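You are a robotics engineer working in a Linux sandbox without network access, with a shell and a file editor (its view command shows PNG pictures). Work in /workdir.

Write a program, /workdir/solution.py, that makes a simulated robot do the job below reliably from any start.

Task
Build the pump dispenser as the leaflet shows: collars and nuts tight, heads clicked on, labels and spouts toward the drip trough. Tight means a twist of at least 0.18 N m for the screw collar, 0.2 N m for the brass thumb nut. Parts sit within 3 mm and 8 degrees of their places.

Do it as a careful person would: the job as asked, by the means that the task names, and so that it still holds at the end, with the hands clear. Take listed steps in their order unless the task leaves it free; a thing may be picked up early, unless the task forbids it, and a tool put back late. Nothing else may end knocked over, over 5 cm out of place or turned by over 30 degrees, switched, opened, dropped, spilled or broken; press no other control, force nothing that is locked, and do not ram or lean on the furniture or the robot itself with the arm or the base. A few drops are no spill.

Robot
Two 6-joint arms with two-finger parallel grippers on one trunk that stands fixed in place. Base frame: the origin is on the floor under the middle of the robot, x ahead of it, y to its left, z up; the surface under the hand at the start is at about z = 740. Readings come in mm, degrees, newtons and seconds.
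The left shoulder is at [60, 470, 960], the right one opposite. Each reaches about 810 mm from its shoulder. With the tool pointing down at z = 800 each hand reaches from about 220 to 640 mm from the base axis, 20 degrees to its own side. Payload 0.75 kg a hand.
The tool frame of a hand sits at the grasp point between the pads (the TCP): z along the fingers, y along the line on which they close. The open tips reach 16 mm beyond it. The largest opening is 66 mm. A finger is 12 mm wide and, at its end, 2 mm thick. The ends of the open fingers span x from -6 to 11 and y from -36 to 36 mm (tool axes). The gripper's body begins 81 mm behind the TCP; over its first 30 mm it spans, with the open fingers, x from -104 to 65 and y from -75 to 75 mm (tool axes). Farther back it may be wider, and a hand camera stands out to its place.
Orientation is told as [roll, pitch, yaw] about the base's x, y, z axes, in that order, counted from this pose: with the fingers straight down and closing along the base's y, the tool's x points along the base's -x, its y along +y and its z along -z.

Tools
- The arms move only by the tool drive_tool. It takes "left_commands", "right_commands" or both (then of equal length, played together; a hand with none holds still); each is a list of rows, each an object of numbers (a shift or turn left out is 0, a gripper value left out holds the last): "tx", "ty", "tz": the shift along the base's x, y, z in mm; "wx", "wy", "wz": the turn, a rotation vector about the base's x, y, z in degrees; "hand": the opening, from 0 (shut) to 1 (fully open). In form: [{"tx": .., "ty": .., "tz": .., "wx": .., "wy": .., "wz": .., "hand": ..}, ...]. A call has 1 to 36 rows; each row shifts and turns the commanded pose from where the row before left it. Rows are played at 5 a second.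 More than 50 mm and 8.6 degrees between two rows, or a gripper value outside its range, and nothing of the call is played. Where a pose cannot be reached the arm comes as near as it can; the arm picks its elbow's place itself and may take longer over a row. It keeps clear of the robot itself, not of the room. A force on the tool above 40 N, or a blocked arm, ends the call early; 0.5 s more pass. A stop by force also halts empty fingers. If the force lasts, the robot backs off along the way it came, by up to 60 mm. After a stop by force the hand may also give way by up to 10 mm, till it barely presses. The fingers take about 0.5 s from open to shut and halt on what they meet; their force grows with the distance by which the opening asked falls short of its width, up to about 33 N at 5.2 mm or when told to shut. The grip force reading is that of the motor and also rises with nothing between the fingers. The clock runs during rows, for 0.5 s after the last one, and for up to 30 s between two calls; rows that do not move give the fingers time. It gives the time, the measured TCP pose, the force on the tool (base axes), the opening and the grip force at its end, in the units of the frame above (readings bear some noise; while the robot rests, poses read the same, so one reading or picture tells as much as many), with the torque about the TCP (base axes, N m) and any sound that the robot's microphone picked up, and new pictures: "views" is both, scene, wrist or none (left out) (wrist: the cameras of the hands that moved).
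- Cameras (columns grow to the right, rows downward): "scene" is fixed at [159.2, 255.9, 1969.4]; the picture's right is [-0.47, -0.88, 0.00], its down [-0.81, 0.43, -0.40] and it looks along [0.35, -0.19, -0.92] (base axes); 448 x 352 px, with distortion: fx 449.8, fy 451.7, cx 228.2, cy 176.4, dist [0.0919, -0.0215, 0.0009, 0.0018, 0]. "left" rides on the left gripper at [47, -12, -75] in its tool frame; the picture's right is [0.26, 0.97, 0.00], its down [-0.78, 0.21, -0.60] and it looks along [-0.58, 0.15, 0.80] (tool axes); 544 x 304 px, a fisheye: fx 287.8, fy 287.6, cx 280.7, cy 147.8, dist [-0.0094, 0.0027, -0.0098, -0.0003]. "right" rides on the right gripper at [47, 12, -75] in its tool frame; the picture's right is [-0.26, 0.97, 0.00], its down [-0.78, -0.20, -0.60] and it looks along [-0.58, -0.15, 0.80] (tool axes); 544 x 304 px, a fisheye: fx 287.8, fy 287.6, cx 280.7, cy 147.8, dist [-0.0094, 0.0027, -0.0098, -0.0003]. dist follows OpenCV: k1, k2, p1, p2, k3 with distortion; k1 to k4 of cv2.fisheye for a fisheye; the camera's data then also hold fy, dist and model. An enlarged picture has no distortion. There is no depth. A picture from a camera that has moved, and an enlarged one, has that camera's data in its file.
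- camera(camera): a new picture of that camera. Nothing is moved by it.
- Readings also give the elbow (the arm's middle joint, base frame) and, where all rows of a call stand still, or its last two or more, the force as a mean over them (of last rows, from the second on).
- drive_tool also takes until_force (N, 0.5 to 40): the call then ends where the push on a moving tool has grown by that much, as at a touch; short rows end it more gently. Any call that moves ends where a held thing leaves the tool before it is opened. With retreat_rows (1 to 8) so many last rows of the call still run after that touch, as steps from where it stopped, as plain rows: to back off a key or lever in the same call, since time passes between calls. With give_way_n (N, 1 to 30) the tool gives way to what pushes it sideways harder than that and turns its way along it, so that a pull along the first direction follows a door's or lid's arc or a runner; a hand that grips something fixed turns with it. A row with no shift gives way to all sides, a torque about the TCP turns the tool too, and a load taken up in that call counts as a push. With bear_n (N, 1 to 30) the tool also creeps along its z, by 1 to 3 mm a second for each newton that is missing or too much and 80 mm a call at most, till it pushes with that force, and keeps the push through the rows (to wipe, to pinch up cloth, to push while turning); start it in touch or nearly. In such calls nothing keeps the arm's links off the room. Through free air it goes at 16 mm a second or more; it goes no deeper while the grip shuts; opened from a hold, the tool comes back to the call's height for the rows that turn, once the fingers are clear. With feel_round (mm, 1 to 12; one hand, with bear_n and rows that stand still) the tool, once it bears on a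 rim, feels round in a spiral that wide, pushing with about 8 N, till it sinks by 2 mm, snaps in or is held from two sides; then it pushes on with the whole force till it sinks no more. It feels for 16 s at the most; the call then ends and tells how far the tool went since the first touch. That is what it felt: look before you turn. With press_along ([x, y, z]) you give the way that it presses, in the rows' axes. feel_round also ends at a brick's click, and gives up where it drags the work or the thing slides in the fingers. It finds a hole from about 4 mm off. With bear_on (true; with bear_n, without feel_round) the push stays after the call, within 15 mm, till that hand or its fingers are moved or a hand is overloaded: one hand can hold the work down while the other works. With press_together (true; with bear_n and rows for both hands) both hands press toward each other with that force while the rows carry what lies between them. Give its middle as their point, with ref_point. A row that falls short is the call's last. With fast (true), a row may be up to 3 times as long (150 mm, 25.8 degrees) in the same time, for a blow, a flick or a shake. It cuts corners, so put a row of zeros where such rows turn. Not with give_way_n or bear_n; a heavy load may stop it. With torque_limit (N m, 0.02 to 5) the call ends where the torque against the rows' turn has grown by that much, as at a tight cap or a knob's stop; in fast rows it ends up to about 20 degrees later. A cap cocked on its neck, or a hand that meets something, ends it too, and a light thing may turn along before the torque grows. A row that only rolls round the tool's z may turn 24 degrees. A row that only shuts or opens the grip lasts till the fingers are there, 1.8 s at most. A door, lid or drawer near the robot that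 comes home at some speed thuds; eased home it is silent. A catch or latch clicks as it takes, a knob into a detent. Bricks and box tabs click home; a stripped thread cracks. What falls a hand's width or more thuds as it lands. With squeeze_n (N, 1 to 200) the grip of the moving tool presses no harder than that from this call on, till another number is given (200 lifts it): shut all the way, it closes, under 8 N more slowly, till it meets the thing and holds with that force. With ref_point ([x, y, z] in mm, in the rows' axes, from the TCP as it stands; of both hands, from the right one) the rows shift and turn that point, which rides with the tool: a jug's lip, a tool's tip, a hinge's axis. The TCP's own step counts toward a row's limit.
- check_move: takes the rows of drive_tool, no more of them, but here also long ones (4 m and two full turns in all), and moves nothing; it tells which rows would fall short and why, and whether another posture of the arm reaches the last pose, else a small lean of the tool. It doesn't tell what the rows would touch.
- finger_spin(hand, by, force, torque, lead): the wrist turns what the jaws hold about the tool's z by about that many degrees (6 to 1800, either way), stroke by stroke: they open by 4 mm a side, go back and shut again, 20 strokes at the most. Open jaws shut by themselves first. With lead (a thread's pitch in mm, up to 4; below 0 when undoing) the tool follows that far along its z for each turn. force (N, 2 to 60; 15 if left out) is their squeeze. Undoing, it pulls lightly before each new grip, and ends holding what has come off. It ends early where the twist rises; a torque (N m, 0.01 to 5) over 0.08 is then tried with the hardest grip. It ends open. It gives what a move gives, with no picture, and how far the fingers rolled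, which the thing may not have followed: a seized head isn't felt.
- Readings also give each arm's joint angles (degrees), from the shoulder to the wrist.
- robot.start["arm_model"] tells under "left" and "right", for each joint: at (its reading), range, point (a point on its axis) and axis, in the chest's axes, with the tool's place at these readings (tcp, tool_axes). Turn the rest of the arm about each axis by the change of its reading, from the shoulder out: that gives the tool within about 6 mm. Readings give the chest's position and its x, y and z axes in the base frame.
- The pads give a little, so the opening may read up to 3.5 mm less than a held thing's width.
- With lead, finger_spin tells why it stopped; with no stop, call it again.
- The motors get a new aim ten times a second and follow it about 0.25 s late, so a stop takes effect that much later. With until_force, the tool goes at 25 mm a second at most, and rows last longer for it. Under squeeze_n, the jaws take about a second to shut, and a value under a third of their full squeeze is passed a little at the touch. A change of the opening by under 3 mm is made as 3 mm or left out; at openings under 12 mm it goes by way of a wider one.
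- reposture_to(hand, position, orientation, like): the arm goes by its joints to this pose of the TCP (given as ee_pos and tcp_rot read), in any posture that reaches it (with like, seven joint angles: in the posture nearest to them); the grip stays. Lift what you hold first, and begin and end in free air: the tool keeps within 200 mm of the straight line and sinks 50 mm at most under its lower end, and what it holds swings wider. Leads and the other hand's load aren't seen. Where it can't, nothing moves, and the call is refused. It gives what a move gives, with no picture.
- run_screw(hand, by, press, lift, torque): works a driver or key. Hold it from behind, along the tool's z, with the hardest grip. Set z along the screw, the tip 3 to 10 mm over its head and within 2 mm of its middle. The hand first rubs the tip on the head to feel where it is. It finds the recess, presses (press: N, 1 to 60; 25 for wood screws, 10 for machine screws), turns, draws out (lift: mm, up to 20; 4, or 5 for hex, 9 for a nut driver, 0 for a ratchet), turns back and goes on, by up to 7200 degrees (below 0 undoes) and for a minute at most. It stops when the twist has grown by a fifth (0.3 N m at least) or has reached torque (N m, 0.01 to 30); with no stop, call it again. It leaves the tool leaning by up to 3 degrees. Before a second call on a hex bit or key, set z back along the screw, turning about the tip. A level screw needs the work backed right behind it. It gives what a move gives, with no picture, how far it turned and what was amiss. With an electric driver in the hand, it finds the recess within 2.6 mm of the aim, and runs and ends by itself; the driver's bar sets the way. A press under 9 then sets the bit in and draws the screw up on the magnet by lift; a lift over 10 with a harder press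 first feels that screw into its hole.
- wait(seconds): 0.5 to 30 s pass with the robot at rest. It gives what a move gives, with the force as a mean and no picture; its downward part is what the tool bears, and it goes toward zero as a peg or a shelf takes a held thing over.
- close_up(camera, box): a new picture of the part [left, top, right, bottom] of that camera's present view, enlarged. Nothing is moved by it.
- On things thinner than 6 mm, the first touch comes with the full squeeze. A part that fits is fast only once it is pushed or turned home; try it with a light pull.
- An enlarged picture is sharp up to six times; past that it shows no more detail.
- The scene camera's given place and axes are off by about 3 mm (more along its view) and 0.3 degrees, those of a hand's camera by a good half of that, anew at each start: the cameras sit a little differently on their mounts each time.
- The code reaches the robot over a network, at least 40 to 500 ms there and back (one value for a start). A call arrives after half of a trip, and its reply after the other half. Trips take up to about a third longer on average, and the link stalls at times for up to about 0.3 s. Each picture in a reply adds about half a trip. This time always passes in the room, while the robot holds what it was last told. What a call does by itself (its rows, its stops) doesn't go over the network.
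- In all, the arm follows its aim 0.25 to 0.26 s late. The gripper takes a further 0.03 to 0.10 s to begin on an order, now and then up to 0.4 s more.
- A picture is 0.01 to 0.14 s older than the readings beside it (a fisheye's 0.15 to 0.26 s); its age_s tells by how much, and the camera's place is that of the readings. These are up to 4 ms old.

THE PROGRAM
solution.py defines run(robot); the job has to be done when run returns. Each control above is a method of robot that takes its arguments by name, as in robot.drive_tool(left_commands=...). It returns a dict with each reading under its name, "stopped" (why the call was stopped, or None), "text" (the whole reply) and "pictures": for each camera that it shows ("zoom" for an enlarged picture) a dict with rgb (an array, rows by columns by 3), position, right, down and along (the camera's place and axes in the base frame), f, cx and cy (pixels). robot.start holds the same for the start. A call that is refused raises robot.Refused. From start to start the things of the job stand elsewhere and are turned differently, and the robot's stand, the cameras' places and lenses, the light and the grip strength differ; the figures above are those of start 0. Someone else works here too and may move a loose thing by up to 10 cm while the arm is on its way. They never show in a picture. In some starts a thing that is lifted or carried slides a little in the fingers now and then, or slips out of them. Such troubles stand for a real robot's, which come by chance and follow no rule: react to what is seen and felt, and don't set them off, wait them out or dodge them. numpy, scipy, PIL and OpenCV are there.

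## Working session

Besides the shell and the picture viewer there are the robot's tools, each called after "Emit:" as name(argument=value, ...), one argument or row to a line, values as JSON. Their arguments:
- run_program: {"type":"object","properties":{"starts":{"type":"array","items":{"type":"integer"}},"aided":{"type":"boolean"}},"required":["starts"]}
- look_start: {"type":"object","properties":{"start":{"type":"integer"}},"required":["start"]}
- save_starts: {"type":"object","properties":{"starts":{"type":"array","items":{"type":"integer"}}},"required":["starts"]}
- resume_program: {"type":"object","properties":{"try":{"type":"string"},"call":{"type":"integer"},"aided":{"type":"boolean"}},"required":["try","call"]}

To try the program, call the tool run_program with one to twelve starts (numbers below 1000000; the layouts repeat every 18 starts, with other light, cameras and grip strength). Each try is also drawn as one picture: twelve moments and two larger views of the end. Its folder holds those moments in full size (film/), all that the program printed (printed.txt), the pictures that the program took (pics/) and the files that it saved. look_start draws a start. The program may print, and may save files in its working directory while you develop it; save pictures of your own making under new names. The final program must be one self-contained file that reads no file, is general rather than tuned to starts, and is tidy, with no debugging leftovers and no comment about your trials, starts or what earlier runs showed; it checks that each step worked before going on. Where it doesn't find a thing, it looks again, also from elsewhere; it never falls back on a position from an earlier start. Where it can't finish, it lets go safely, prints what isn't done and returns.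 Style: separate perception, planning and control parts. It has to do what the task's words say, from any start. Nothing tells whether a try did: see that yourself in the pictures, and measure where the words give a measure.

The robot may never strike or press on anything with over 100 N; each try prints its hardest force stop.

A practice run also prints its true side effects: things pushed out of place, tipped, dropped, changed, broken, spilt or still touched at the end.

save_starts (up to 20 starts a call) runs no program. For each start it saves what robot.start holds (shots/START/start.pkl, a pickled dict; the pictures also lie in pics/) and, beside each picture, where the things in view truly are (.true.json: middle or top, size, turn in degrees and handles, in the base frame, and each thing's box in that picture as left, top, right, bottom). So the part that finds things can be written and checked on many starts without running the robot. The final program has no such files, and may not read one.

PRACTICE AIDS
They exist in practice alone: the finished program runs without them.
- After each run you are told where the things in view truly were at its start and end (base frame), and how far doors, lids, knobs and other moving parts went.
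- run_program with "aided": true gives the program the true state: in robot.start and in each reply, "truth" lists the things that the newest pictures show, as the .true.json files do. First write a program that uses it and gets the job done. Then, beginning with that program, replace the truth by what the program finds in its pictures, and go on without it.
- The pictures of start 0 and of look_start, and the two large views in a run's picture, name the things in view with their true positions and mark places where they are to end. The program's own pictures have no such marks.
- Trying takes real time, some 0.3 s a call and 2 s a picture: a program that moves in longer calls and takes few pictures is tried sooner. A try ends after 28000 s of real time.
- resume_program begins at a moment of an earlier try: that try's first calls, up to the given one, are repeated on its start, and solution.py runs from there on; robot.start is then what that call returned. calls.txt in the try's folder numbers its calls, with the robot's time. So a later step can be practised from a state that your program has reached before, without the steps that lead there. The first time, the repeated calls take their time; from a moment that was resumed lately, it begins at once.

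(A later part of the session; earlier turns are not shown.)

```bash
cd /workdir && sed -n 1561,1995p solution.py
```

```text
        cost = lean_cost + effort(hand, start @ grip, opening, kind.lift, at_start, (opening - handle.width) / 2)
        if cost < best.cost and lowest(start @ grip, opening) > TABLE_Z - 2 - abs(roll) / 12:
            cost += min(put_cost(handle, (azimuth + spin) % 360, pitch, roll) for spin in spins(kind))
            best = min(best, Carry(cost, hand, thing, handle, grip), key=lambda option: option.cost)
    return best


def easiest_goal(world, hand, goal, rise):
    """The goal for a held thing, spun so that the hand gets there most easily; None if it cannot."""
    thing = hand.held
    points = nearby(obstacles(world, thing), goal[:3, 3])
    costs = {spin: put_effort(hand, thing.handle, spun(goal, spin) @ inverse(thing.local), rise, points)
             for spin in (spins(thing.kind) if tilt_of(goal) < 5 else [0])}
    spin = min(costs, key=costs.get)
    return spun(goal, spin) if costs[spin] < np.inf else None


def gaps_to(points):
    """A function that tells how far spots on the table are from the nearest of some points."""
    cell, origin = 4, TABLE_AREA[0] - 200
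    size = ((TABLE_AREA[1] + 200 - origin) / cell).astype(int)

    def cells(spots):
        return tuple(np.moveaxis(np.clip((spots[..., :2] - origin) / cell, 0, size - 1).astype(int), -1, 0))

    free = np.ones(size, np.uint8)
    free[cells(points)] = 0
    gaps = cell * cv2.distanceTransform(free, cv2.DIST_L2, 5)
    return lambda spots: gaps[cells(spots)]


def free_spots(world, hand, thing, keep_clear=NO_POINTS, builder_reach=565):
    """Yields poses on the table with room about them that both that hand and the builder reach."""
    points = np.vstack([obstacles(world, thing), keep_clear])
    gaps, tall_gaps = gaps_to(points), gaps_to(points[points[:, 2] > TABLE_Z + 70])
    spots = table_grid(10)
    to_builder, to_hand = reach_to(BUILDER, spots), reach_to(hand.side, spots)
    spot_cost = (np.maximum(110 - tall_gaps(spots), 0) / 25 + np.linalg.norm(spots - thing.position, axis=1) / 500
                 + np.maximum(to_builder - 535, 0) / 30 + np.maximum(to_hand - 560, 0) / 50
                 + np.maximum(TABLE_AREA[0, 0] + 100 - spots[:, 0], 0) / 12)
    reached = (to_builder > 285) & (to_builder < builder_reach) & (to_hand < 670)
    spots, spot_cost = spots[reached], spot_cost[reached]
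    turns = np.arange(-thing.kind.span / 2, thing.kind.span / 2, 15) if thing.kind.span else np.zeros(1)
    rim = thing.kind.shape.skin[::max(1, len(thing.kind.shape.skin) // 80)]
    costs = []
    for angle in turns:
        footprints = spots[:, None] + rim @ turn((yaw_of(thing.pose) + angle) * UP).T
        gap = gaps(footprints).min(1)
        rim_gap = np.minimum(footprints[..., :2] - TABLE_AREA[0], TABLE_AREA[1] - footprints[..., :2]).min((1, 2))
        cost = spot_cost + np.maximum(40 - gap, 0) / 8 + abs(angle) / 180
        costs.append(np.where((rim_gap > 15) & (gap > 12), cost, np.inf))
    costs = np.array(costs)
    while costs.min() < np.inf:
        row, column = np.unravel_index(costs.argmin(), costs.shape)
        yield upright(*spots[column], yaw_of(thing.pose) + turns[row])
        costs[np.ix_(np.abs(turns - turns[row]) < 25, np.linalg.norm(spots - spots[column], axis=1) < 35)] = np.inf


def plan_righting(world, thing, keep_clear):
    """A (carry, goal) that tips a fallen part a quarter turn toward upright, or lays it where that can be done.

    A way to do so is a handle, the hand's azimuth against the part's top end, its pitch and roll as it takes the
    part, and its pitch as it puts it down. A tube cannot stand, so it is only tipped on its way into a flask.
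    """
    kind, points = thing.kind, obstacles(world, thing)
    tips = [(kind.handles[0], 180, 51, 0, -38), (kind.handles[0], 0, -38, 0, 51)][:1 if kind is TUBE else 2]
    tips = [(kind.handles[1], 0, -24, 0, 52)] if kind is HEAD else tips
    moves = [(handle, side, pitch, roll, pitch) for handle, side, pitch, roll
             in itertools.product(kind.handles[1:] or kind.handles, (0, 180), (0, 24, 42), (0, 16, -16))]

    def cost_at(hand, handle, tool):
        return effort(hand, tool, handle.approach, 30, nearby(points, tool[:3, 3]))

    def taking(hand, pose, handle, side, pitch, roll):
        """The cheapest (cost, tool pose) to take the part from a pose."""
        ends = [heading(pose[:3, 2])] if tilt_of(pose) < 135 else [heading(-pose[:3, 0])] if kind.span else AZIMUTHS
        rotations = [tool_rotation(end + side, pitch, roll) for end in ends]
        tools = [above_table(pose_of(apply(pose, handle.point) - rotation @ FINGERTIP, rotation), handle.approach)
                 for rotation in rotations]
        return min(((cost_at(hand, handle, tool), tool) for tool in tools), key=lambda option: option[0])

    plans = []
    for hand in world.hands.values():
        spots = [spot[:3, 3] for spot in itertools.islice(free_spots(world, hand, thing, keep_clear, 1000), 8)]
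        for handle, side, before, roll, after in tips * (kind is not TUBE) + moves:
            pick_cost, tool = taking(hand, thing.pose, handle, side, before, roll)
            grip, overhang = inverse(thing.pose) @ tool, np.linalg.norm(handle.point - kind.shape.middle)
            pick_cost += (8 + before / 25 + abs(roll) / 4 + overhang / 15) * (before == after)
            if pick_cost >= min((plan[0].cost for plan in plans), default=np.inf):
                continue
            for spot, slew in itertools.product(spots, (60, 100, -60, -100)):
                azimuth = heading(spot - shoulder(hand.side)) + slew
                goal = resting(kind, pose_of(spot, tool_rotation(azimuth, after, roll) @ grip[:3, :3].T))
                goal = shifted(goal, (spot - apply(goal, kind.shape.middle)) * (1, 1, 0))
                onward = min(4, *(taking(hand, goal, *way[:4])[0] for way in tips)) if tilt_of(goal) > 45 else 0
                cost = pick_cost + cost_at(hand, handle, above_table(goal @ grip, handle.release)) + onward
                plans.append((Carry(cost + reach_to(BUILDER, spot) / 300, hand, thing, handle, grip), goal))
    return min((plan for plan in plans if plan[0].cost < np.inf), key=lambda plan: plan[0].cost, default=None)


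def plan_shift(world, thing, keep_clear=NO_POINTS):
    """A (carry, spot) that brings a thing to where the builder can take it: from straight above, if possible."""
    if tilt_of(thing.pose) > 45:
        return plan_righting(world, thing, keep_clear)
    plans = []
    for hand in world.hands.values():
        if plan_carry(world, hand, thing).cost == np.inf:
            continue
        options = ((spot, reach < 600) for reach in (565, 650)
                   for spot in itertools.islice(free_spots(world, hand, thing, keep_clear, reach), 12))
        for spot, near in options:
            if plan_carry(world, world.hands[BUILDER], thing, fitting=near, start=spot).cost < 2.2:
                carry = plan_carry(world, hand, thing, spot)
                if carry.cost < np.inf:
                    carry.cost += 0 if near else 5
                    plans.append((carry, spot))
                    break
    return min(plans, key=lambda plan: plan[0].cost, default=None)


def beyond_reach(stand_pose):
    """By how much the farthest place on the stand is too far for the builder's upright tool."""
    posts, pockets = (reach_to(BUILDER, apply(stand_pose, [(ROW_X, y, 0) for y in ys])) for ys in (POST_YS, POCKET_YS))
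    return max(posts.max() - 556, pockets.max() - 536)


def swept(points, shift):
    return np.vstack([points + step for step in np.linspace(0, shift, 2 + int(np.linalg.norm(shift) / 20))])


def sideways_load(side, point, shift):
    """A cost for not pulling toward the shoulder: in other directions the arm stalls or the stand jams."""
    askew = abs(wrap(heading(shift) - heading(shoulder(side) - point)))
    return max(askew - 35, 0) ** 2 / 40 if askew < 55 else STALLING + askew / 10


def stand_routes(world, stand):
    """Some (cost, legs): one or two straight moves that bring the stand into reach past few things."""
    others = [(thing.loose, thing.skin) for thing in world.all() if thing is not stand and thing.parent is None]
    plate = stand.skin[stand.skin[:, 2] < TABLE_Z + 2]

    def cost_of(start, shift):
        gaps = gaps_to(swept(plate + start + 15 * unit(shift), shift - 15 * unit(shift)))
        crowding = sum(np.clip((45 - gaps(skin).min()) / 15, 0, 1 if loose else 3) ** 4 for loose, skin in others)
        pocket = apply(stand.pose, (ROW_X, 0, 0)) + start
        pull = min(max(reach_to(side, pocket) - 690, 0) / 8 + sideways_load(side, pocket, shift) for side in SIDES)
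        return 1 + np.linalg.norm(shift) / 100 + crowding + pull

    routes = []
    for pull in (0, 60, 120, 180, 220):
        first, options = np.array([-pull, 0.0, 0.0]), []
        first_cost = cost_of(0, first) if pull else 0
        for direction in (turn(angle * UP)[:, 0] for angle in range(90, 200, 6)):
            ends = (first + length * direction for length in range(20, 420, 10))
            end = next((end for end in ends if beyond_reach(shifted(stand.pose, end)) < -18), None)
            if end is not None and (plate + end)[:, 0].min() > TABLE_AREA[0, 0] + 30:
                hindrance = max(600 - reach_to("right", plate + end).min(), 0) / 40
                legs = [first, end - first] if pull else [end]
                options.append((first_cost + cost_of(first, end - first) + hindrance, legs))
        routes += sorted(options, key=lambda option: option[0])[:1]
    return sorted(routes, key=lambda route: route[0])


@dataclass
class Drag:
    """A pull on the stand by shut fingers in one of its pockets."""
    cost: float
    hand: Hand
    hook: np.ndarray        # the tool's pose in the stand's frame
    shift: np.ndarray
    legs: list              # the whole route that it begins


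def drags_along(world, stand, legs):
    """The pulls that move the stand along the first leg of a route, or along a share of it."""
    shift = legs[0]
    points = obstacles(world, *[thing for thing in world.all() if thing.loose])
    fixtures = obstacles(world, *[thing for thing in world.all() if thing.loose or thing.root is stand])
    flasks = np.vstack([NO_POINTS] + [flask.position for flask in world.all(*FLASKS)])
    empty = [y for y in POCKET_YS if not len(nearby(flasks, apply(stand.pose, (ROW_X, y, 0)), 50))]

    def gets_through(hand, tool, way):
        return (strain(hand, shifted(tool, way)) < 2
                and clearance(tool, 0, nearby(swept(fixtures, -way - 30 * unit(way)), tool[:3, 3])) > 10)

    drags = []
    for hand, y, slew, pitch in itertools.product(world.hands.values(), empty, range(-45, 46, 15), range(0, 49, 8)):
        tips = apply(stand.pose, (ROW_X, y, POCKET_TOP - 24 + pitch / 4))
        azimuth = heading(tips - shoulder(hand.side)) + slew
        rotation = tool_rotation(azimuth, pitch)
        tool = pose_of(tips + pitch / 4 * turn(azimuth * UP)[:, 0] - rotation @ (4, 0, TIP_Z), rotation)
        moment = np.cross(tips - apply(stand.pose, (5, 0, 0)), unit(shift))[2]
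        cost = (effort(hand, tool, 0, 40, nearby(points, tips)) + abs(moment) / 50 + pitch / 16
                + abs(wrap(azimuth + 180 - heading(shift))) / 50 + sideways_load(hand.side, tips, shift))
        shares = np.multiply((1, 0.6, 0.3), min(OFF_CENTRE_PULL / np.linalg.norm(shift), 1) if y else 1)
        share = cost < np.inf and next((share for share in shares if gets_through(hand, tool, share * shift)), 0)
        if share:
            drags.append(Drag(cost + 4 * (1 - share), hand, inverse(stand.pose) @ tool, share * shift, legs))
    return drags


def plan_drag(world, stand):
    """The easiest pull along the best route that an arm can begin without stalling."""
    drags = []
    for _, legs in stand_routes(world, stand):
        drags += drags_along(world, stand, legs)
        if any(drag.cost < STALLING for drag in drags):
            break
    return min(drags, key=lambda drag: drag.cost, default=None)


def drag_room(stand, drag):
    """Points in the space that the stand and the low parts of the dragging hand pass through."""
    hand = apply(stand.pose @ drag.hook, np.vstack(hand_hulls(0)))
    return (np.vstack([swept(stand.skin + start, leg) for start, leg in zip([0, *drag.legs], drag.legs)]),
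            swept(hand[hand[:, 2] < TABLE_Z + 130], drag.shift))


def in_the_way(world, stand, stand_room, hand_room):
    """The loose things that a drag would run into, the tall ones first."""
    now, later, to_hand = gaps_to(stand.skin), gaps_to(stand_room), gaps_to(hand_room)
    things = [thing for thing in world.all() if thing.loose
              and (later(thing.skin).min() < min(22, now(thing.skin).min() - 5)
                   or thing.kind in FLASKS and to_hand(thing.skin).min() < 25)]
    return sorted(things, key=lambda thing: -thing.handle.point[2])


# ======================================================================================
# Control: moving an arm
# ======================================================================================

TOUCH = np.zeros(3)


class Setback(Exception):
    """A step has not worked, but may be tried again."""


MISHAPS = (Setback, ValueError)     # the latter from a picture or a pose that leaves nothing to compute with


class Give:
    """Learns how far soft joints stay from their aims: by a bias, by sag under load, and by friction."""

    STIFFNESS = np.array([0.75, 4.6, 4.0, 0.18, 0.9, 0.18])     # N m for each degree

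    def __init__(self):
        self.terms = np.c_[np.zeros(6), (0, 2.45, 1.8, 1, 1, 0), (0.35, 0.85, 0.45, 0.15, 0.22, 0.4)]
        self.covariance = np.tile(np.diag([0.1, 0.7, 0.2]) ** 2, (6, 1, 1))

    @staticmethod
    def causes(load, ways):
        return np.c_[np.ones(6), load, -ways]

    def expected(self, load, ways):
        return np.sum(self.terms * self.causes(load, ways), axis=1)

    def for_push(self, slopes, force):
        """How much farther the joints have to aim for the tool to push with a force."""
        return np.degrees(force @ slopes[:3]) / 1000 / self.STIFFNESS

    def unsettle(self, error):
        self.covariance[:, 0, 0] += np.square(error)

    def learn(self, load, ways, found):
        """Takes in what was found after a free move, for the joints that were driven."""
        surprise = found - self.expected(load, ways)
        for joint in np.flatnonzero(ways):
            cause = self.causes(load, ways)[joint]
            shared = self.covariance[joint] @ cause
            gain = shared / (cause @ shared + (0.06, 0.12, 0.2, 0.05, 0.12, 0.08)[joint] ** 2)
            self.terms[joint] += gain * surprise[joint]
            self.covariance[joint] -= np.outer(gain, shared)


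class Arm:
    REST = np.array([0.0, -10.0, 105.0, 0.0, 85.0, 0.0])
    IDLE = np.array([0.03, 0.04, 0.06, 0.08, 0.08, 0.15])   # joint moves that are not worth making
    ROW_KEYS = ("tx", "ty", "tz", "wx", "wy", "wz")

    def __init__(self, robot, world, side):
        self.robot, self.world, self.side, self.hand = robot, world, side, world.hands[side]
        self.give, self.heard, self.shut = Give(), "", False
        self.command, self.in_step = self.hand.reading, False

    def call(self, control, **arguments):
        try:
            reply = getattr(self.robot, control)(**arguments)
        except self.robot.Refused as refusal:
            raise Setback(f"the robot refused a move: {refusal}") from refusal
        self.world.read(reply)
        self.heard += str(reply.get("heard", ""))
        return reply

    def aim_for(self, joints, ways=np.zeros(6), push=None):
        extra = 0 if push is None else self.give.for_push(jacobian(self.side, joints), push)
        return tool_pose(self.side, joints + extra - self.give.expected(gravity_load(self.side, joints), ways))

    def get_in_step(self):
        """Sets the commanded pose outright, which rows cannot do. It takes free air and a well bent elbow."""
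        self.command, self.in_step = self.aim_for(self.hand.joints), True
        angles = Rotation.from_matrix(self.command[:3, :3] @ TOOL_DOWN).as_euler("xyz", degrees=True)
        self.call("reposture_to", hand=self.side, position=self.command[:3, 3].tolist(),
                  orientation=angles.tolist(), like=np.insert(self.hand.joints, 2, 0).tolist())

    def play(self, aims, opening=None, **options):
        """Drives the commanded pose through some aims, one row each where the limits allow it."""
        rows, grip = [], {} if opening is None else {"hand": min(opening / FULL_OPENING, 1.0)}
        self.shut = self.shut if opening is None else opening == 0
        for aim in aims:
            twist = twist_between(self.command, aim)
            count = 1 + int(max(np.linalg.norm(twist[:3]) / 49, np.linalg.norm(twist[3:]) / 25))
            if np.linalg.norm(twist[3:]) / count > 8.4:
                options["fast"] = True
            rows += [dict(zip(self.ROW_KEYS, np.round(twist / count, 4).tolist()), **grip)] * count
            self.command = aim
        for first in range(0, len(rows), 36):
            reply = self.call("drive_tool", **{self.side + "_commands": rows[first:first + 36]}, **options)
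            if reply["stopped"] or "out of reach" in reply["text"]:
                self.command, self.in_step = self.hand.reading, False
                self.hand.failures.append(self.hand.true_joints)
                self.check_load()
                raise Setback(f"the {self.side} arm stopped: {reply['stopped'] or 'out of reach'}")
        self.check_load()

    def check_load(self):
        thing = self.hand.held
        if thing and self.hand.opening < min(thing.handle.width / 3, 5):
            self.world.hand_over(thing, None)
            self.hand.held, thing.lost = None, True
            raise Setback(f"the {thing.kind.name} slipped out of the fingers")

    def follow(self, postures, pace=45.0, opening=None, push=None, **options):
        """Takes the joint readings through some postures at up to pace mm a row, easing out.

        A move that touches something gives the force to push with, even if that is zero.
        """
        postures = np.vstack([self.hand.joints, postures])
        shifts = np.diff([tool_pose(self.side, joints)[:3, 3] for joints in postures], axis=0)
        turns = np.abs(np.diff(postures, axis=0)) * (5, 5, 4, 4, 4, 2)
        steps = np.maximum(np.linalg.norm(shifts, axis=1), turns.max(1))
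        marks = np.r_[0, np.cumsum(steps + 1e-6)]
        stops, stride = [marks[-1]], 1.5
        while stops[0] > 1.5 * stride or stops[0] > pace / 2:
            stops.insert(0, stops[0] - min(stride, stops[0] / 1.5))
            stride = min(3 * stride, pace)
        aims, reached, ways = [], self.hand.joints, np.zeros(6)
        for stop in stops:
            joints = np.array([np.interp(stop, marks, column) for column in postures.T])
            change = joints - reached
            moving = (np.abs(change) > self.IDLE) | (change * ways > 0)
            ways = np.where(moving, np.sign(change), ways)
            if not aims:
                aims.append(self.aim_for(reached, 0.75 * ways))
            reached = np.where(moving, joints, reached)
            aims.append(self.aim_for(reached, ways, push))
        self.play(aims + aims[-1:], opening, **options)
        self.give.unsettle(0.02 + min(marks[-1] / 4000, 0.1))
        if push is None and self.in_step:
            self.give.learn(self.hand.load, ways, self.hand.joints - joints_for(self.side, self.command))

    def line(self, start, end):
        """The joint readings along a straight way, as far as it lies within reach."""
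        count = 2 + int(np.linalg.norm(twist_between(start, end)) / 10)
        poses = [blend(start, end, share) for share in np.linspace(0, 1, count)]
        return [self.hand.readings_for(pose if strain(self.hand, pose) < np.inf else within_reach(self.side, pose))
                for pose in poses]

    def go(self, goal, pace=25.0, opening=None, push=None):
        self.follow(self.line(self.hand.pose, goal)[1:], pace, opening, push)

    def travel(self, goal, opening=None):
        """A long move. After a setback, the fingers first let go of whatever they are not meant to carry."""
        if self.shut and not self.hand.held and self.hand.opening > 3:
            self.set_opening(self.hand.opening + 6)
        if not self.in_step:
            self.pass_over(tool_pose(self.side, self.REST + (self.hand.joints[0], 15, -15, 0, 0, self.hand.joints[5])))
            self.get_in_step()
        self.pass_over(goal, opening)

    def pass_over(self, goal, opening=None):
        """Goes up, over whatever stands in between, and down to a goal."""
        height = travel_height(self.world, self.hand, goal)
        rise, sink = (self.line(pose, shifted(pose, max(height - pose[2, 3], 0) * UP))
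                      for pose in (self.hand.pose, goal))
        over = np.linspace(rise[-1], sink[-1], 12)
        if opening is None or abs(opening - self.hand.opening) < 3:
            self.follow([*rise, *over, *sink[::-1]])
        else:
            self.follow([*rise, *over])
            self.follow(sink[::-1], opening=opening)
        self.allow_for_slip()

    def allow_for_slip(self):
        if self.hand.held:
            self.world.loosen(self.hand.held, (1, 0.1, 1, 0.3, 2, 0.5), self.hand.pose @ pose_of(PAD))

    def bear_down(self, force=0.0):
        """Stays where it is and presses down with a force, letting go of all other strain."""
        self.follow([self.hand.joints], push=-force * UP)

    def rest(self, swing=0.0):
        joints = self.REST + swing * np.eye(6)[0]
        if np.abs(joints - self.hand.true_joints).max() > 8:
            self.travel(tool_pose(self.side, joints), None if self.hand.held else FULL_OPENING)

    def set_opening(self, opening, squeeze=200):
        self.play([self.command], opening, squeeze_n=squeeze)

    def grips(self, handle, squeeze=200):
        """Shuts the fingers, and tells whether they have stopped at a handle's width."""
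        self.set_opening(0, squeeze)
        return abs(self.hand.opening + PAD_GIVE - handle.width) < handle.play

    def sight(self):
        return Sight(self.world, View(self.robot.camera(camera=self.side)["pictures"][self.side]), self.hand.camera)

    def look(self, *wanted):
        return self.sight().track(*wanted)

    def align(self, goal, wanted, tolerance, tries=4, height_weight=0.2):
        """Looks and corrects until the hand is at goal(), a pose that follows what is seen."""
        swing = max(0.7, np.radians(self.hand.held.kind.shape.radius) if self.hand.held else 0)
        for attempt in range(tries):
            sight = self.look(*wanted)
            miss = twist_between(self.hand.pose, goal(), apply(self.hand.pose, PAD))
            if attempt == tries - 1 or np.linalg.norm(miss * (1, 1, height_weight, 1, 1, swing)) < tolerance:
                return sight
            self.go(goal())


# ======================================================================================
# Control: finding and handling the parts
# ======================================================================================
```

```bash
cd /workdir && sed -n 1996,2372p solution.py
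```

```text
class Robot:
    """The two arms and their cameras."""

    def __init__(self, robot):
        self.robot, self.world = robot, World(robot.start)
        self.arms = {side: Arm(robot, self.world, side) for side in SIDES}

    def use(self, side):
        """Gives one arm, once the other is out of its way."""
        for other in self.arms.values():
            if other.side != side and other.hand.joints[0] > -10:
                other.rest()
        return self.arms[side]

    def clear_view(self, area):
        """Swings each arm aside until it hides as little as it can of an area from the scene camera."""
        sight = Sight(self.world, self.world.overview, self.world.scene)
        pixels = sight.project(table_grid(20, area))

        def hidden(side, swing):
            hulls = arm_hulls(side, Arm.REST + (swing, 0, 0, 0, 0, 0), FULL_OPENING)
            return sight.view.pick(sight.cover(hulls), pixels).sum()

        for side, arm in self.arms.items():
            arm.rest(min((0, -40, -75), key=functools.partial(hidden, side)))

    def survey(self, area):
        """An enlarged view of an area from the scene camera."""
        self.clear_view(area)
        overview, tiles = self.world.overview, []
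        counts = np.ceil((area[1] - area[0]) / 305).astype(int)
        for cell in np.ndindex(*counts):
            middle = area[0] + (np.add(cell, 0.5) / counts) * (area[1] - area[0])
            point = apply(inverse(overview.pose), (*middle, TABLE_Z + 30))
            radius = np.max((area[1] - area[0]) / counts) / 2 + 54
            half = radius * overview.focal / point[2] * overview.size / overview.size[1]
            corner = np.clip(overview.project(point) - half, 0, np.maximum(overview.size - 2 * half, 0))
            box = np.r_[corner, np.minimum(corner + 2 * half, overview.size)].astype(int).tolist()
            tiles.append(View(self.robot.close_up(camera="scene", box=box)["pictures"]["zoom"]))
        return Sight(self.world, stitched(tiles), self.world.scene)

    def peer_at(self, point, *wanted, side=None, azimuth=None):
        """Looks at a point with a hand camera; None if no arm gets there."""
        sides = [side] if side else sorted(SIDES, key=lambda side: reach_to(side, point))
        plan = plan_look([self.world.hands[side] for side in sides], point, azimuth)
        if not plan:
            return None
        arm = self.use(plan[0].side)
        arm.travel(plan[1], None if arm.hand.held else FULL_OPENING)
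        return arm.look(*wanted)

    def read_label(self, flask):
        """Looks at a flask's faces until it is clear which bears the label, and spins its model to suit."""
        faces = sorted((0, 90, 180, 270), key=lambda face: abs(wrap(yaw_of(flask.pose) + face)))
        for face in list(faces):
            pose = spun(flask.pose, face)
            sight = face in faces and self.peer_at(apply(pose, LABEL), flask, azimuth=yaw_of(pose))
            if sight:
                self.insist_on(flask, sight)
                faces = ([face for face in faces if sight.printed(flask, face)]
                         or [face for face in faces if sight.printed(flask, face) is None])
            if len(faces) == 1:
                self.world.hand_over(flask, flask.parent, faces[0])
                return
        raise Setback(f"the label of the {flask.kind.name} cannot be made out")

    @staticmethod
    def insist_on(thing, sight):
        if not sight.confirms(thing):
            thing.lost, thing.root.lost = True, not sight.confirms(thing.root)
            raise Setback(f"the {thing.kind.name} is not where it was")

    def sights_of(self, *areas):
        """Yields (view, area): the scene camera's of each area, then the hands', beginning with what was hidden."""
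        for area in areas:
            sight = self.survey(area).track()
            yield sight, area
        grid = table_grid(20, area)
        hidden, middle = grid[~sight.view.shows(sight.project(grid))], np.mean(areas[0], axis=0)
        spots = table_grid(200, area + [(90,), (-10,)])
        promise = [5 * len(nearby(hidden, spot, 130)) - np.linalg.norm(spot[:2] - middle) for spot in spots]
        for spot in spots[np.argsort(promise)[::-1]]:
            sight = self.peer_at(spot)
            if sight:
                yield sight, area

    def locate(self, things):
        """Looks for things as they are laid out until all are found."""
        return any(all([sight.find(thing, area) for thing in things if thing.lost])
                   for sight, area in self.sights_of(TABLE_AREA))

    def search_for(self, thing):
        """Looks for a thing that has been moved or has fallen, from near to far."""
        for sight, area in self.sights_of(around(thing.position, 150), TABLE_TOP):
            if sight.recall(thing):
                return True
            if sight.find(thing, area, tumbled=True):
                if thing.kind.shape.radius < 40:
                    close, thing.lost = around(thing.position, 30), True
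                    self.survey(close).find(thing, close, tumbled=True)
                    thing.lost = False
                return True
        return False

    def grasp(self, carry):
        arm, thing, handle = self.use(carry.hand.side), carry.thing, carry.handle
        planned, opening = thing.position, grasp_width(handle, thing.pose @ carry.grip)

        def tool(back):
            if np.linalg.norm(thing.position - planned) > 20:
                raise Setback(f"the {thing.kind.name} has moved")
            return above_table(thing.pose @ carry.grip, opening) @ pose_of(-back * UP)

        thing.handle, clear = handle, way_out(tool(0), thing)
        arm.travel(tool(clear + 25), handle.approach)
        self.insist_on(thing, arm.look(thing))
        arm.go(tool(clear + 4))
        self.insist_on(thing, arm.align(lambda: tool(clear + 4), [thing], (opening - handle.width) / 7))
        arm.go(tool(0), 15, opening)
        arm.align(lambda: tool(0), [thing], 1.5, 3, height_weight=0.7)
        if not arm.grips(handle):
            arm.hand.failures.append(arm.hand.true_joints)
            arm.set_opening(handle.approach)
            arm.go(tool(clear + 25))
            self.world.loosen(thing, 5 * ON_TABLE)
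            raise Setback(f"the fingers missed the {thing.kind.name}")
        arm.give.unsettle(0.1)
        return arm

    def pick(self, carry):
        arm, thing = self.grasp(carry), carry.thing
        arm.hand.held, thing.fitted, thing.haunts = thing, False, [(thing.parent, thing.local)]
        self.world.hand_over(thing, arm.hand)
        pads = arm.hand.pose @ pose_of(PAD)
        if thing.kind is BAR and arm.hand.opening < BAR_WEB:
            roll = roll_of(arm.hand.pose) * unit(np.cross(pads[:3, 1], UP))
            thing.local = inverse(arm.hand.pose) @ twist_about(thing.grip_point, np.r_[0, 0, 0, roll]) @ thing.pose
        self.world.loosen(thing, (0.7, 2, 0.5, 1.5, 1.5, 2), pads)
        miss = np.r_[(pads[:3, 3] - thing.grip_point), 0, 0, 0]
        across = np.r_[pads[:3, 1], 0, 0, 0] / (2 if thing.handle in thing.kind.handles[1:] else 0.3)
        self.world.measure(thing, arm.hand, thing.grip_point, np.outer(across, across), across * (across @ miss))
        arm.go(shifted(arm.hand.pose, thing.kind.lift * UP))
        return arm

    def release(self, arm, thing):
        """Opens the fingers a little and backs off a thing."""
        arm.set_opening(thing.handle.release)
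        arm.go(arm.hand.pose @ pose_of(-(way_out(arm.hand.pose, thing) + 15) * UP))
        self.world.loosen(thing, (1, 1, 2, 1.5, 1.5, 2))

    def set_down(self, arm, spots):
        """Puts the held thing on the first of some spots that the hand gets to."""
        thing = arm.hand.held
        goals = (easiest_goal(self.world, arm.hand, spot, 30) for spot in spots)
        goal = next((goal for goal in goals if goal is not None), None)
        if goal is None:
            raise Setback(f"there is nowhere to put the {thing.kind.name}")

        def tool(height):
            pose = resting(thing.kind, levelled(goal @ inverse(thing.local)) @ thing.local) @ inverse(thing.local)
            return shifted(above_table(pose, thing.handle.release), height * UP)

        arm.travel(tool(18))
        arm.look(thing)
        arm.go(tool(-1), 8, push=TOUCH)
        self.world.hand_over(thing, None)
        arm.hand.held = None
        self.release(arm, thing)
        settled = resting(thing.kind, thing.pose)
        if tilt_of(settled) < 45:
            settled = upright(*thing.position[:2], yaw=yaw_of(thing.pose))
        self.world.loosen(thing, np.array([1, 1, 5, 5, 5, 0.5]) * (1 + abs(tilt_of(thing.pose) - tilt_of(settled)) / 6))
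        self.world.constrain(thing, None, settled, 100 * ON_TABLE + rocking(settled))
        thing.lost = not arm.look(thing).confirms(thing)

    def shift(self, thing, keep_clear=NO_POINTS):
        """Moves a thing to a free spot near the builder; False if there is no way."""
        plan = plan_shift(self.world, thing, keep_clear)
        if plan:
            self.set_down(self.pick(plan[0]), plan[1:])
        return bool(plan)

    def insert(self, arm, place):
        """Lowers the held part into a place. Where it lands on a rim, it is lifted and tried a little aside."""
        thing, world = arm.hand.held, self.world
        wanted, grip = [thing, place.stand, place.host], thing.local
        goal = easiest_goal(world, arm.hand, place.pose, place.rims[0] + 12)
        if goal is None:
            raise Setback(f"the {thing.kind.name} cannot be put in as it is held")
        spin, hover = yaw_of(goal) - yaw_of(place.pose), max(place.rims[0] + 15, 45)

        def tool(height, aside=(0, 0)):
            if np.linalg.norm(twist_between(grip, thing.local)[3:]) > 12:
                raise Setback(f"the {thing.kind.name} has turned in the fingers")
            return shifted(spun(place.pose, spin), (*aside, height)) @ inverse(thing.local)

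        def sinks(aim, below, pace=6):
            arm.go(aim, pace, push=TOUCH)
            return place.miss(thing)[2] < below

        def get_past(rim):
            misses = []
            while len(misses) < 18:
                aside = next_aim(misses)
                if not sinks(tool(rim + 4, aside), rim + 16, 15):
                    break
                arm.align(lambda: tool(rim + 4, aside), wanted, 1.0, 3)
                misses.append(place.miss(thing)[:2])
                if sinks(tool(max(rim - 8, -2), aside), rim - 2.5):
                    if rim > place.rims[-1] or rim < place.proud + 10 or sinks(tool(-2.5, aside), 5):
                        return
                arm.allow_for_slip()
            raise Setback(f"the {thing.kind.name} does not go in")

        if thing.kind.thread:
            spin += WRIST_TURN - arm.hand.readings_for(tool(0))[5]
        thing.haunts += [(place.host, inverse(place.host.pose) @ shifted(spun(place.pose, spin), height * UP))
                         for height in (place.proud, *place.rims)]
        for crosswise in (0, 90 * np.sign(arm.hand.readings_for(tool(0))[5]))[thing.kind is BAR:]:
            arm.travel(spun(tool(hover), crosswise))        # a part may hide the stand unless it is held crosswise
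            sight = arm.look(*wanted)
            if sight.confirms(place.stand) or place.stand in sight.quality:
                break
        self.insist_on(place.stand, sight)
        if crosswise:
            arm.go(tool(hover), 45)
        for rim in place.rims:
            get_past(rim)
        world.hand_over(thing, place.host)
        arm.hand.held, place.thing, place.wound, place.fast = None, thing, 0.0, False
        world.loosen(thing, (1, 1, 1, 1, 1, 1))
        world.constrain(thing, place.host, spun(place.pose, spin), (0.6, 0.6, 100, 1, 1, 100))

    def drag(self, stand, drag):
        arm = self.use(drag.hand.side)
        arm.travel(stand.pose @ drag.hook @ pose_of(-55 * UP), 0)
        arm.align(lambda: stand.pose @ drag.hook @ pose_of(-55 * UP), [stand], 4, 3)
        arm.go(stand.pose @ drag.hook, 15)
        start = arm.hand.pose
        slack = 20 * unit(drag.shift)
        arm.go(shifted(start, drag.shift + slack), 12, push=6 * unit(drag.shift) - 6 * UP)
        moved = (arm.hand.position - start[:3, 3]) * (1, 1, 0) - slack
        arm.go(shifted(start, moved), push=TOUCH)
        arm.go(arm.hand.pose @ pose_of(-55 * UP))
        self.world.put(stand, None, shifted(stand.pose, moved), (8, 8, 0.15, 0.15, 0.15, 8))
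        stand.lost = not arm.look(stand).confirms(stand)


# ======================================================================================
# Control: fastening a part that the fingers hold in its place
# ======================================================================================

class Screwing:
    """Runs a collar or nut down its thread with a light grip, and tightens it with a hard one."""

    FRICTION = 0.11     # N m of the twist's reading that the wrist takes itself
    SEATED = 0.13       # N m from which on it is near its seat
    RESERVE = 0.11      # N m beyond what counts as tight
    OVERRUN = 25.0      # degrees that the open fingers turn on

    def __init__(self, arm, place):
        self.arm, self.hand, self.place = arm, arm.hand, place
        self.thing, self.kind = place.thing, place.kind

    def posture(self, wrist):
        tool = pose_of((*self.place.pose[:2, 3], self.thing.grip_point[2] + PAD[2]), TOOL_DOWN)
        return np.r_[self.hand.readings_for(tool)[:5], wrist]

    def askew(self):
        """Whether the wrist is off the thread's axis, as after the part has slid in the fingers."""
        square = tool_pose(self.arm.side, self.posture(self.hand.joints[5]))
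        return np.linalg.norm(twist_between(self.hand.reading, square) * (1, 1, 0.7, 1, 1, 0)) > 4.5

    def grip(self, squeeze=200):
        if not self.arm.grips(self.thing.handle, squeeze):
            self.thing.lost = True
            raise Setback(f"the {self.kind.name} is not on its thread")

    def turn(self, angle):
        self.place.wound += angle
        sink = np.clip(self.place.miss(self.thing)[2], 0, angle / 360 * self.kind.thread)
        self.thing.local = shifted(self.thing.local, -sink * UP)
        self.arm.follow([self.posture(self.hand.joints[5] - angle)], push=-1.5 * UP)

    def let_go(self):
        """Eases off, opens, and turns on a little, since a pad that has slipped may be caught in the ribs."""
        arm, wrist = self.arm, self.hand.joints[5]
        arm.bear_down()
        stray = (apply(self.hand.pose, PAD) - self.thing.grip_point) * (1, 1, 0)    # it has dragged the stand along
        arm.world.loosen(self.place.stand, (0.5 + np.linalg.norm(stray) / 2) * np.array([1, 1, 0, 0, 0, 0.4]))
        arm.world.constrain(self.thing, self.hand, shifted(self.thing.pose, stray), (2.5, 2.5, 100, 100, 100, 100))
        arm.set_opening(self.thing.handle.release)
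        arm.follow([self.posture(wrist), self.posture(max(wrist - self.OVERRUN, -WRIST_TURN))])

    def wind_back(self):
        arm, place = self.arm, self.place
        self.let_go()
        arm.follow([self.posture(WRIST_TURN)])
        arm.world.loosen(self.thing, (0, 0, 1, 0, 0, 0))
        arm.world.loosen(place.host, 0.4 * ON_TABLE)
        arm.look(self.thing, place.host, place.stand)
        centred = self.posture(WRIST_TURN)
        if np.linalg.norm(tool_pose(arm.side, centred)[:2, 3] - self.hand.reading[:2, 3]) > 1:
            arm.follow([centred])

    def free_angle(self):
        """How far it surely still turns freely, by the turns made and by how high it is seen to stand."""
        by_count = 360 * self.place.proud / self.kind.thread - self.place.wound - 30
        return max(by_count, 360 * (self.place.miss(self.thing)[2] - 3.5) / self.kind.thread)

    def run_down(self):
        for _ in range(10):
            if self.hand.joints[5] < 0 or self.askew():
                self.wind_back()
            if self.free_angle() < 45:
                return
            self.grip(squeeze=9)
            self.turn(min(self.free_angle(), self.hand.joints[5] + WRIST_TURN))

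    def tighten(self):
        """Turns on in small steps until it is tight or the pads slip, and gives the greatest twist."""
        self.grip()
        start, twists = self.hand.position, [0.0]
        while twists[-1] < self.kind.tight + self.RESERVE and self.hand.joints[5] > 15 + self.OVERRUN - WRIST_TURN:
            self.turn(6 if twists[-1] > self.SEATED else 15)
            twists.append(self.hand.twist - self.FRICTION)
            if np.linalg.norm((self.hand.position - start)[:2]) > 3 or np.greater(twists, self.SEATED).sum() > 4:
                break
        return max(twists)

    def run(self):
        self.run_down()
        peaks = [self.tighten()]
        while peaks[-1] < self.kind.tight + self.RESERVE and len(peaks) < 6:
            self.wind_back()
            peaks.append(self.tighten())
        self.let_go()
        return max(peaks) > self.kind.tight


def rub_in(arm, place):
    """Slides a part round under light pressure, so that an edge that lies on a rail drops off it."""
    middle = shifted(arm.hand.pose, -place.miss(place.thing)[:3])
    strokes = [(-11, 0), (-11, -8), (9, -8), (9, 8), (-11, 8), (-2, 0)] @ place.pose[:3, :2].T
    arm.follow([arm.hand.readings_for(shifted(middle, stroke)) for stroke in strokes], 4, push=-3 * UP)
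    arm.bear_down()
    arm.world.put(place.thing, place.host, place.thing.local, (2, 2, 3, 1.5, 4, 1))


def snaps_on(arm):
    """Presses down ever harder until a snap is heard."""
    for force in (14, 21, 28, 35, 42, 48):
        if "snap" in arm.heard or arm.hand.push > 32:
            break
        arm.bear_down(force)
    arm.bear_down()
    return "snap" in arm.heard


def press_with_fingertips(arm, head):
    """Presses on a head from above, for when it slips in the grip before it snaps."""
    def tool(height):
        tips = (*head.position[:2], head.skin[:, 2].max() + height)
        return shifted(arm.hand.pose, tips - apply(arm.hand.pose, (4, 0, TIP_Z)))

    arm.go(tool(8), opening=3)
    arm.align(lambda: tool(8), [head], 1.0)
    arm.go(tool(-2), 6, push=TOUCH)
    snapped = snaps_on(arm)
    arm.go(tool(25), opening=head.handle.approach)
    arm.world.loosen(head, (1, 1, 4, 1, 1, 3))
    return snapped


# ======================================================================================
# The job
# ======================================================================================
```

```bash
cd /workdir && cp -r src keep/src_v11 && cp solution.py keep/solution_v11_final.py && python -m pyflakes solution.py; grep -nE "open\(|import os|pickle|truth|/workdir|time\." solution.py; awk 'length>120' solution.py | wc -l; md5sum solution.py
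```

```text
0
1af02512b3d05b8dd485109ee3793d50  solution.py
python3.13: No module named pyflakes
```

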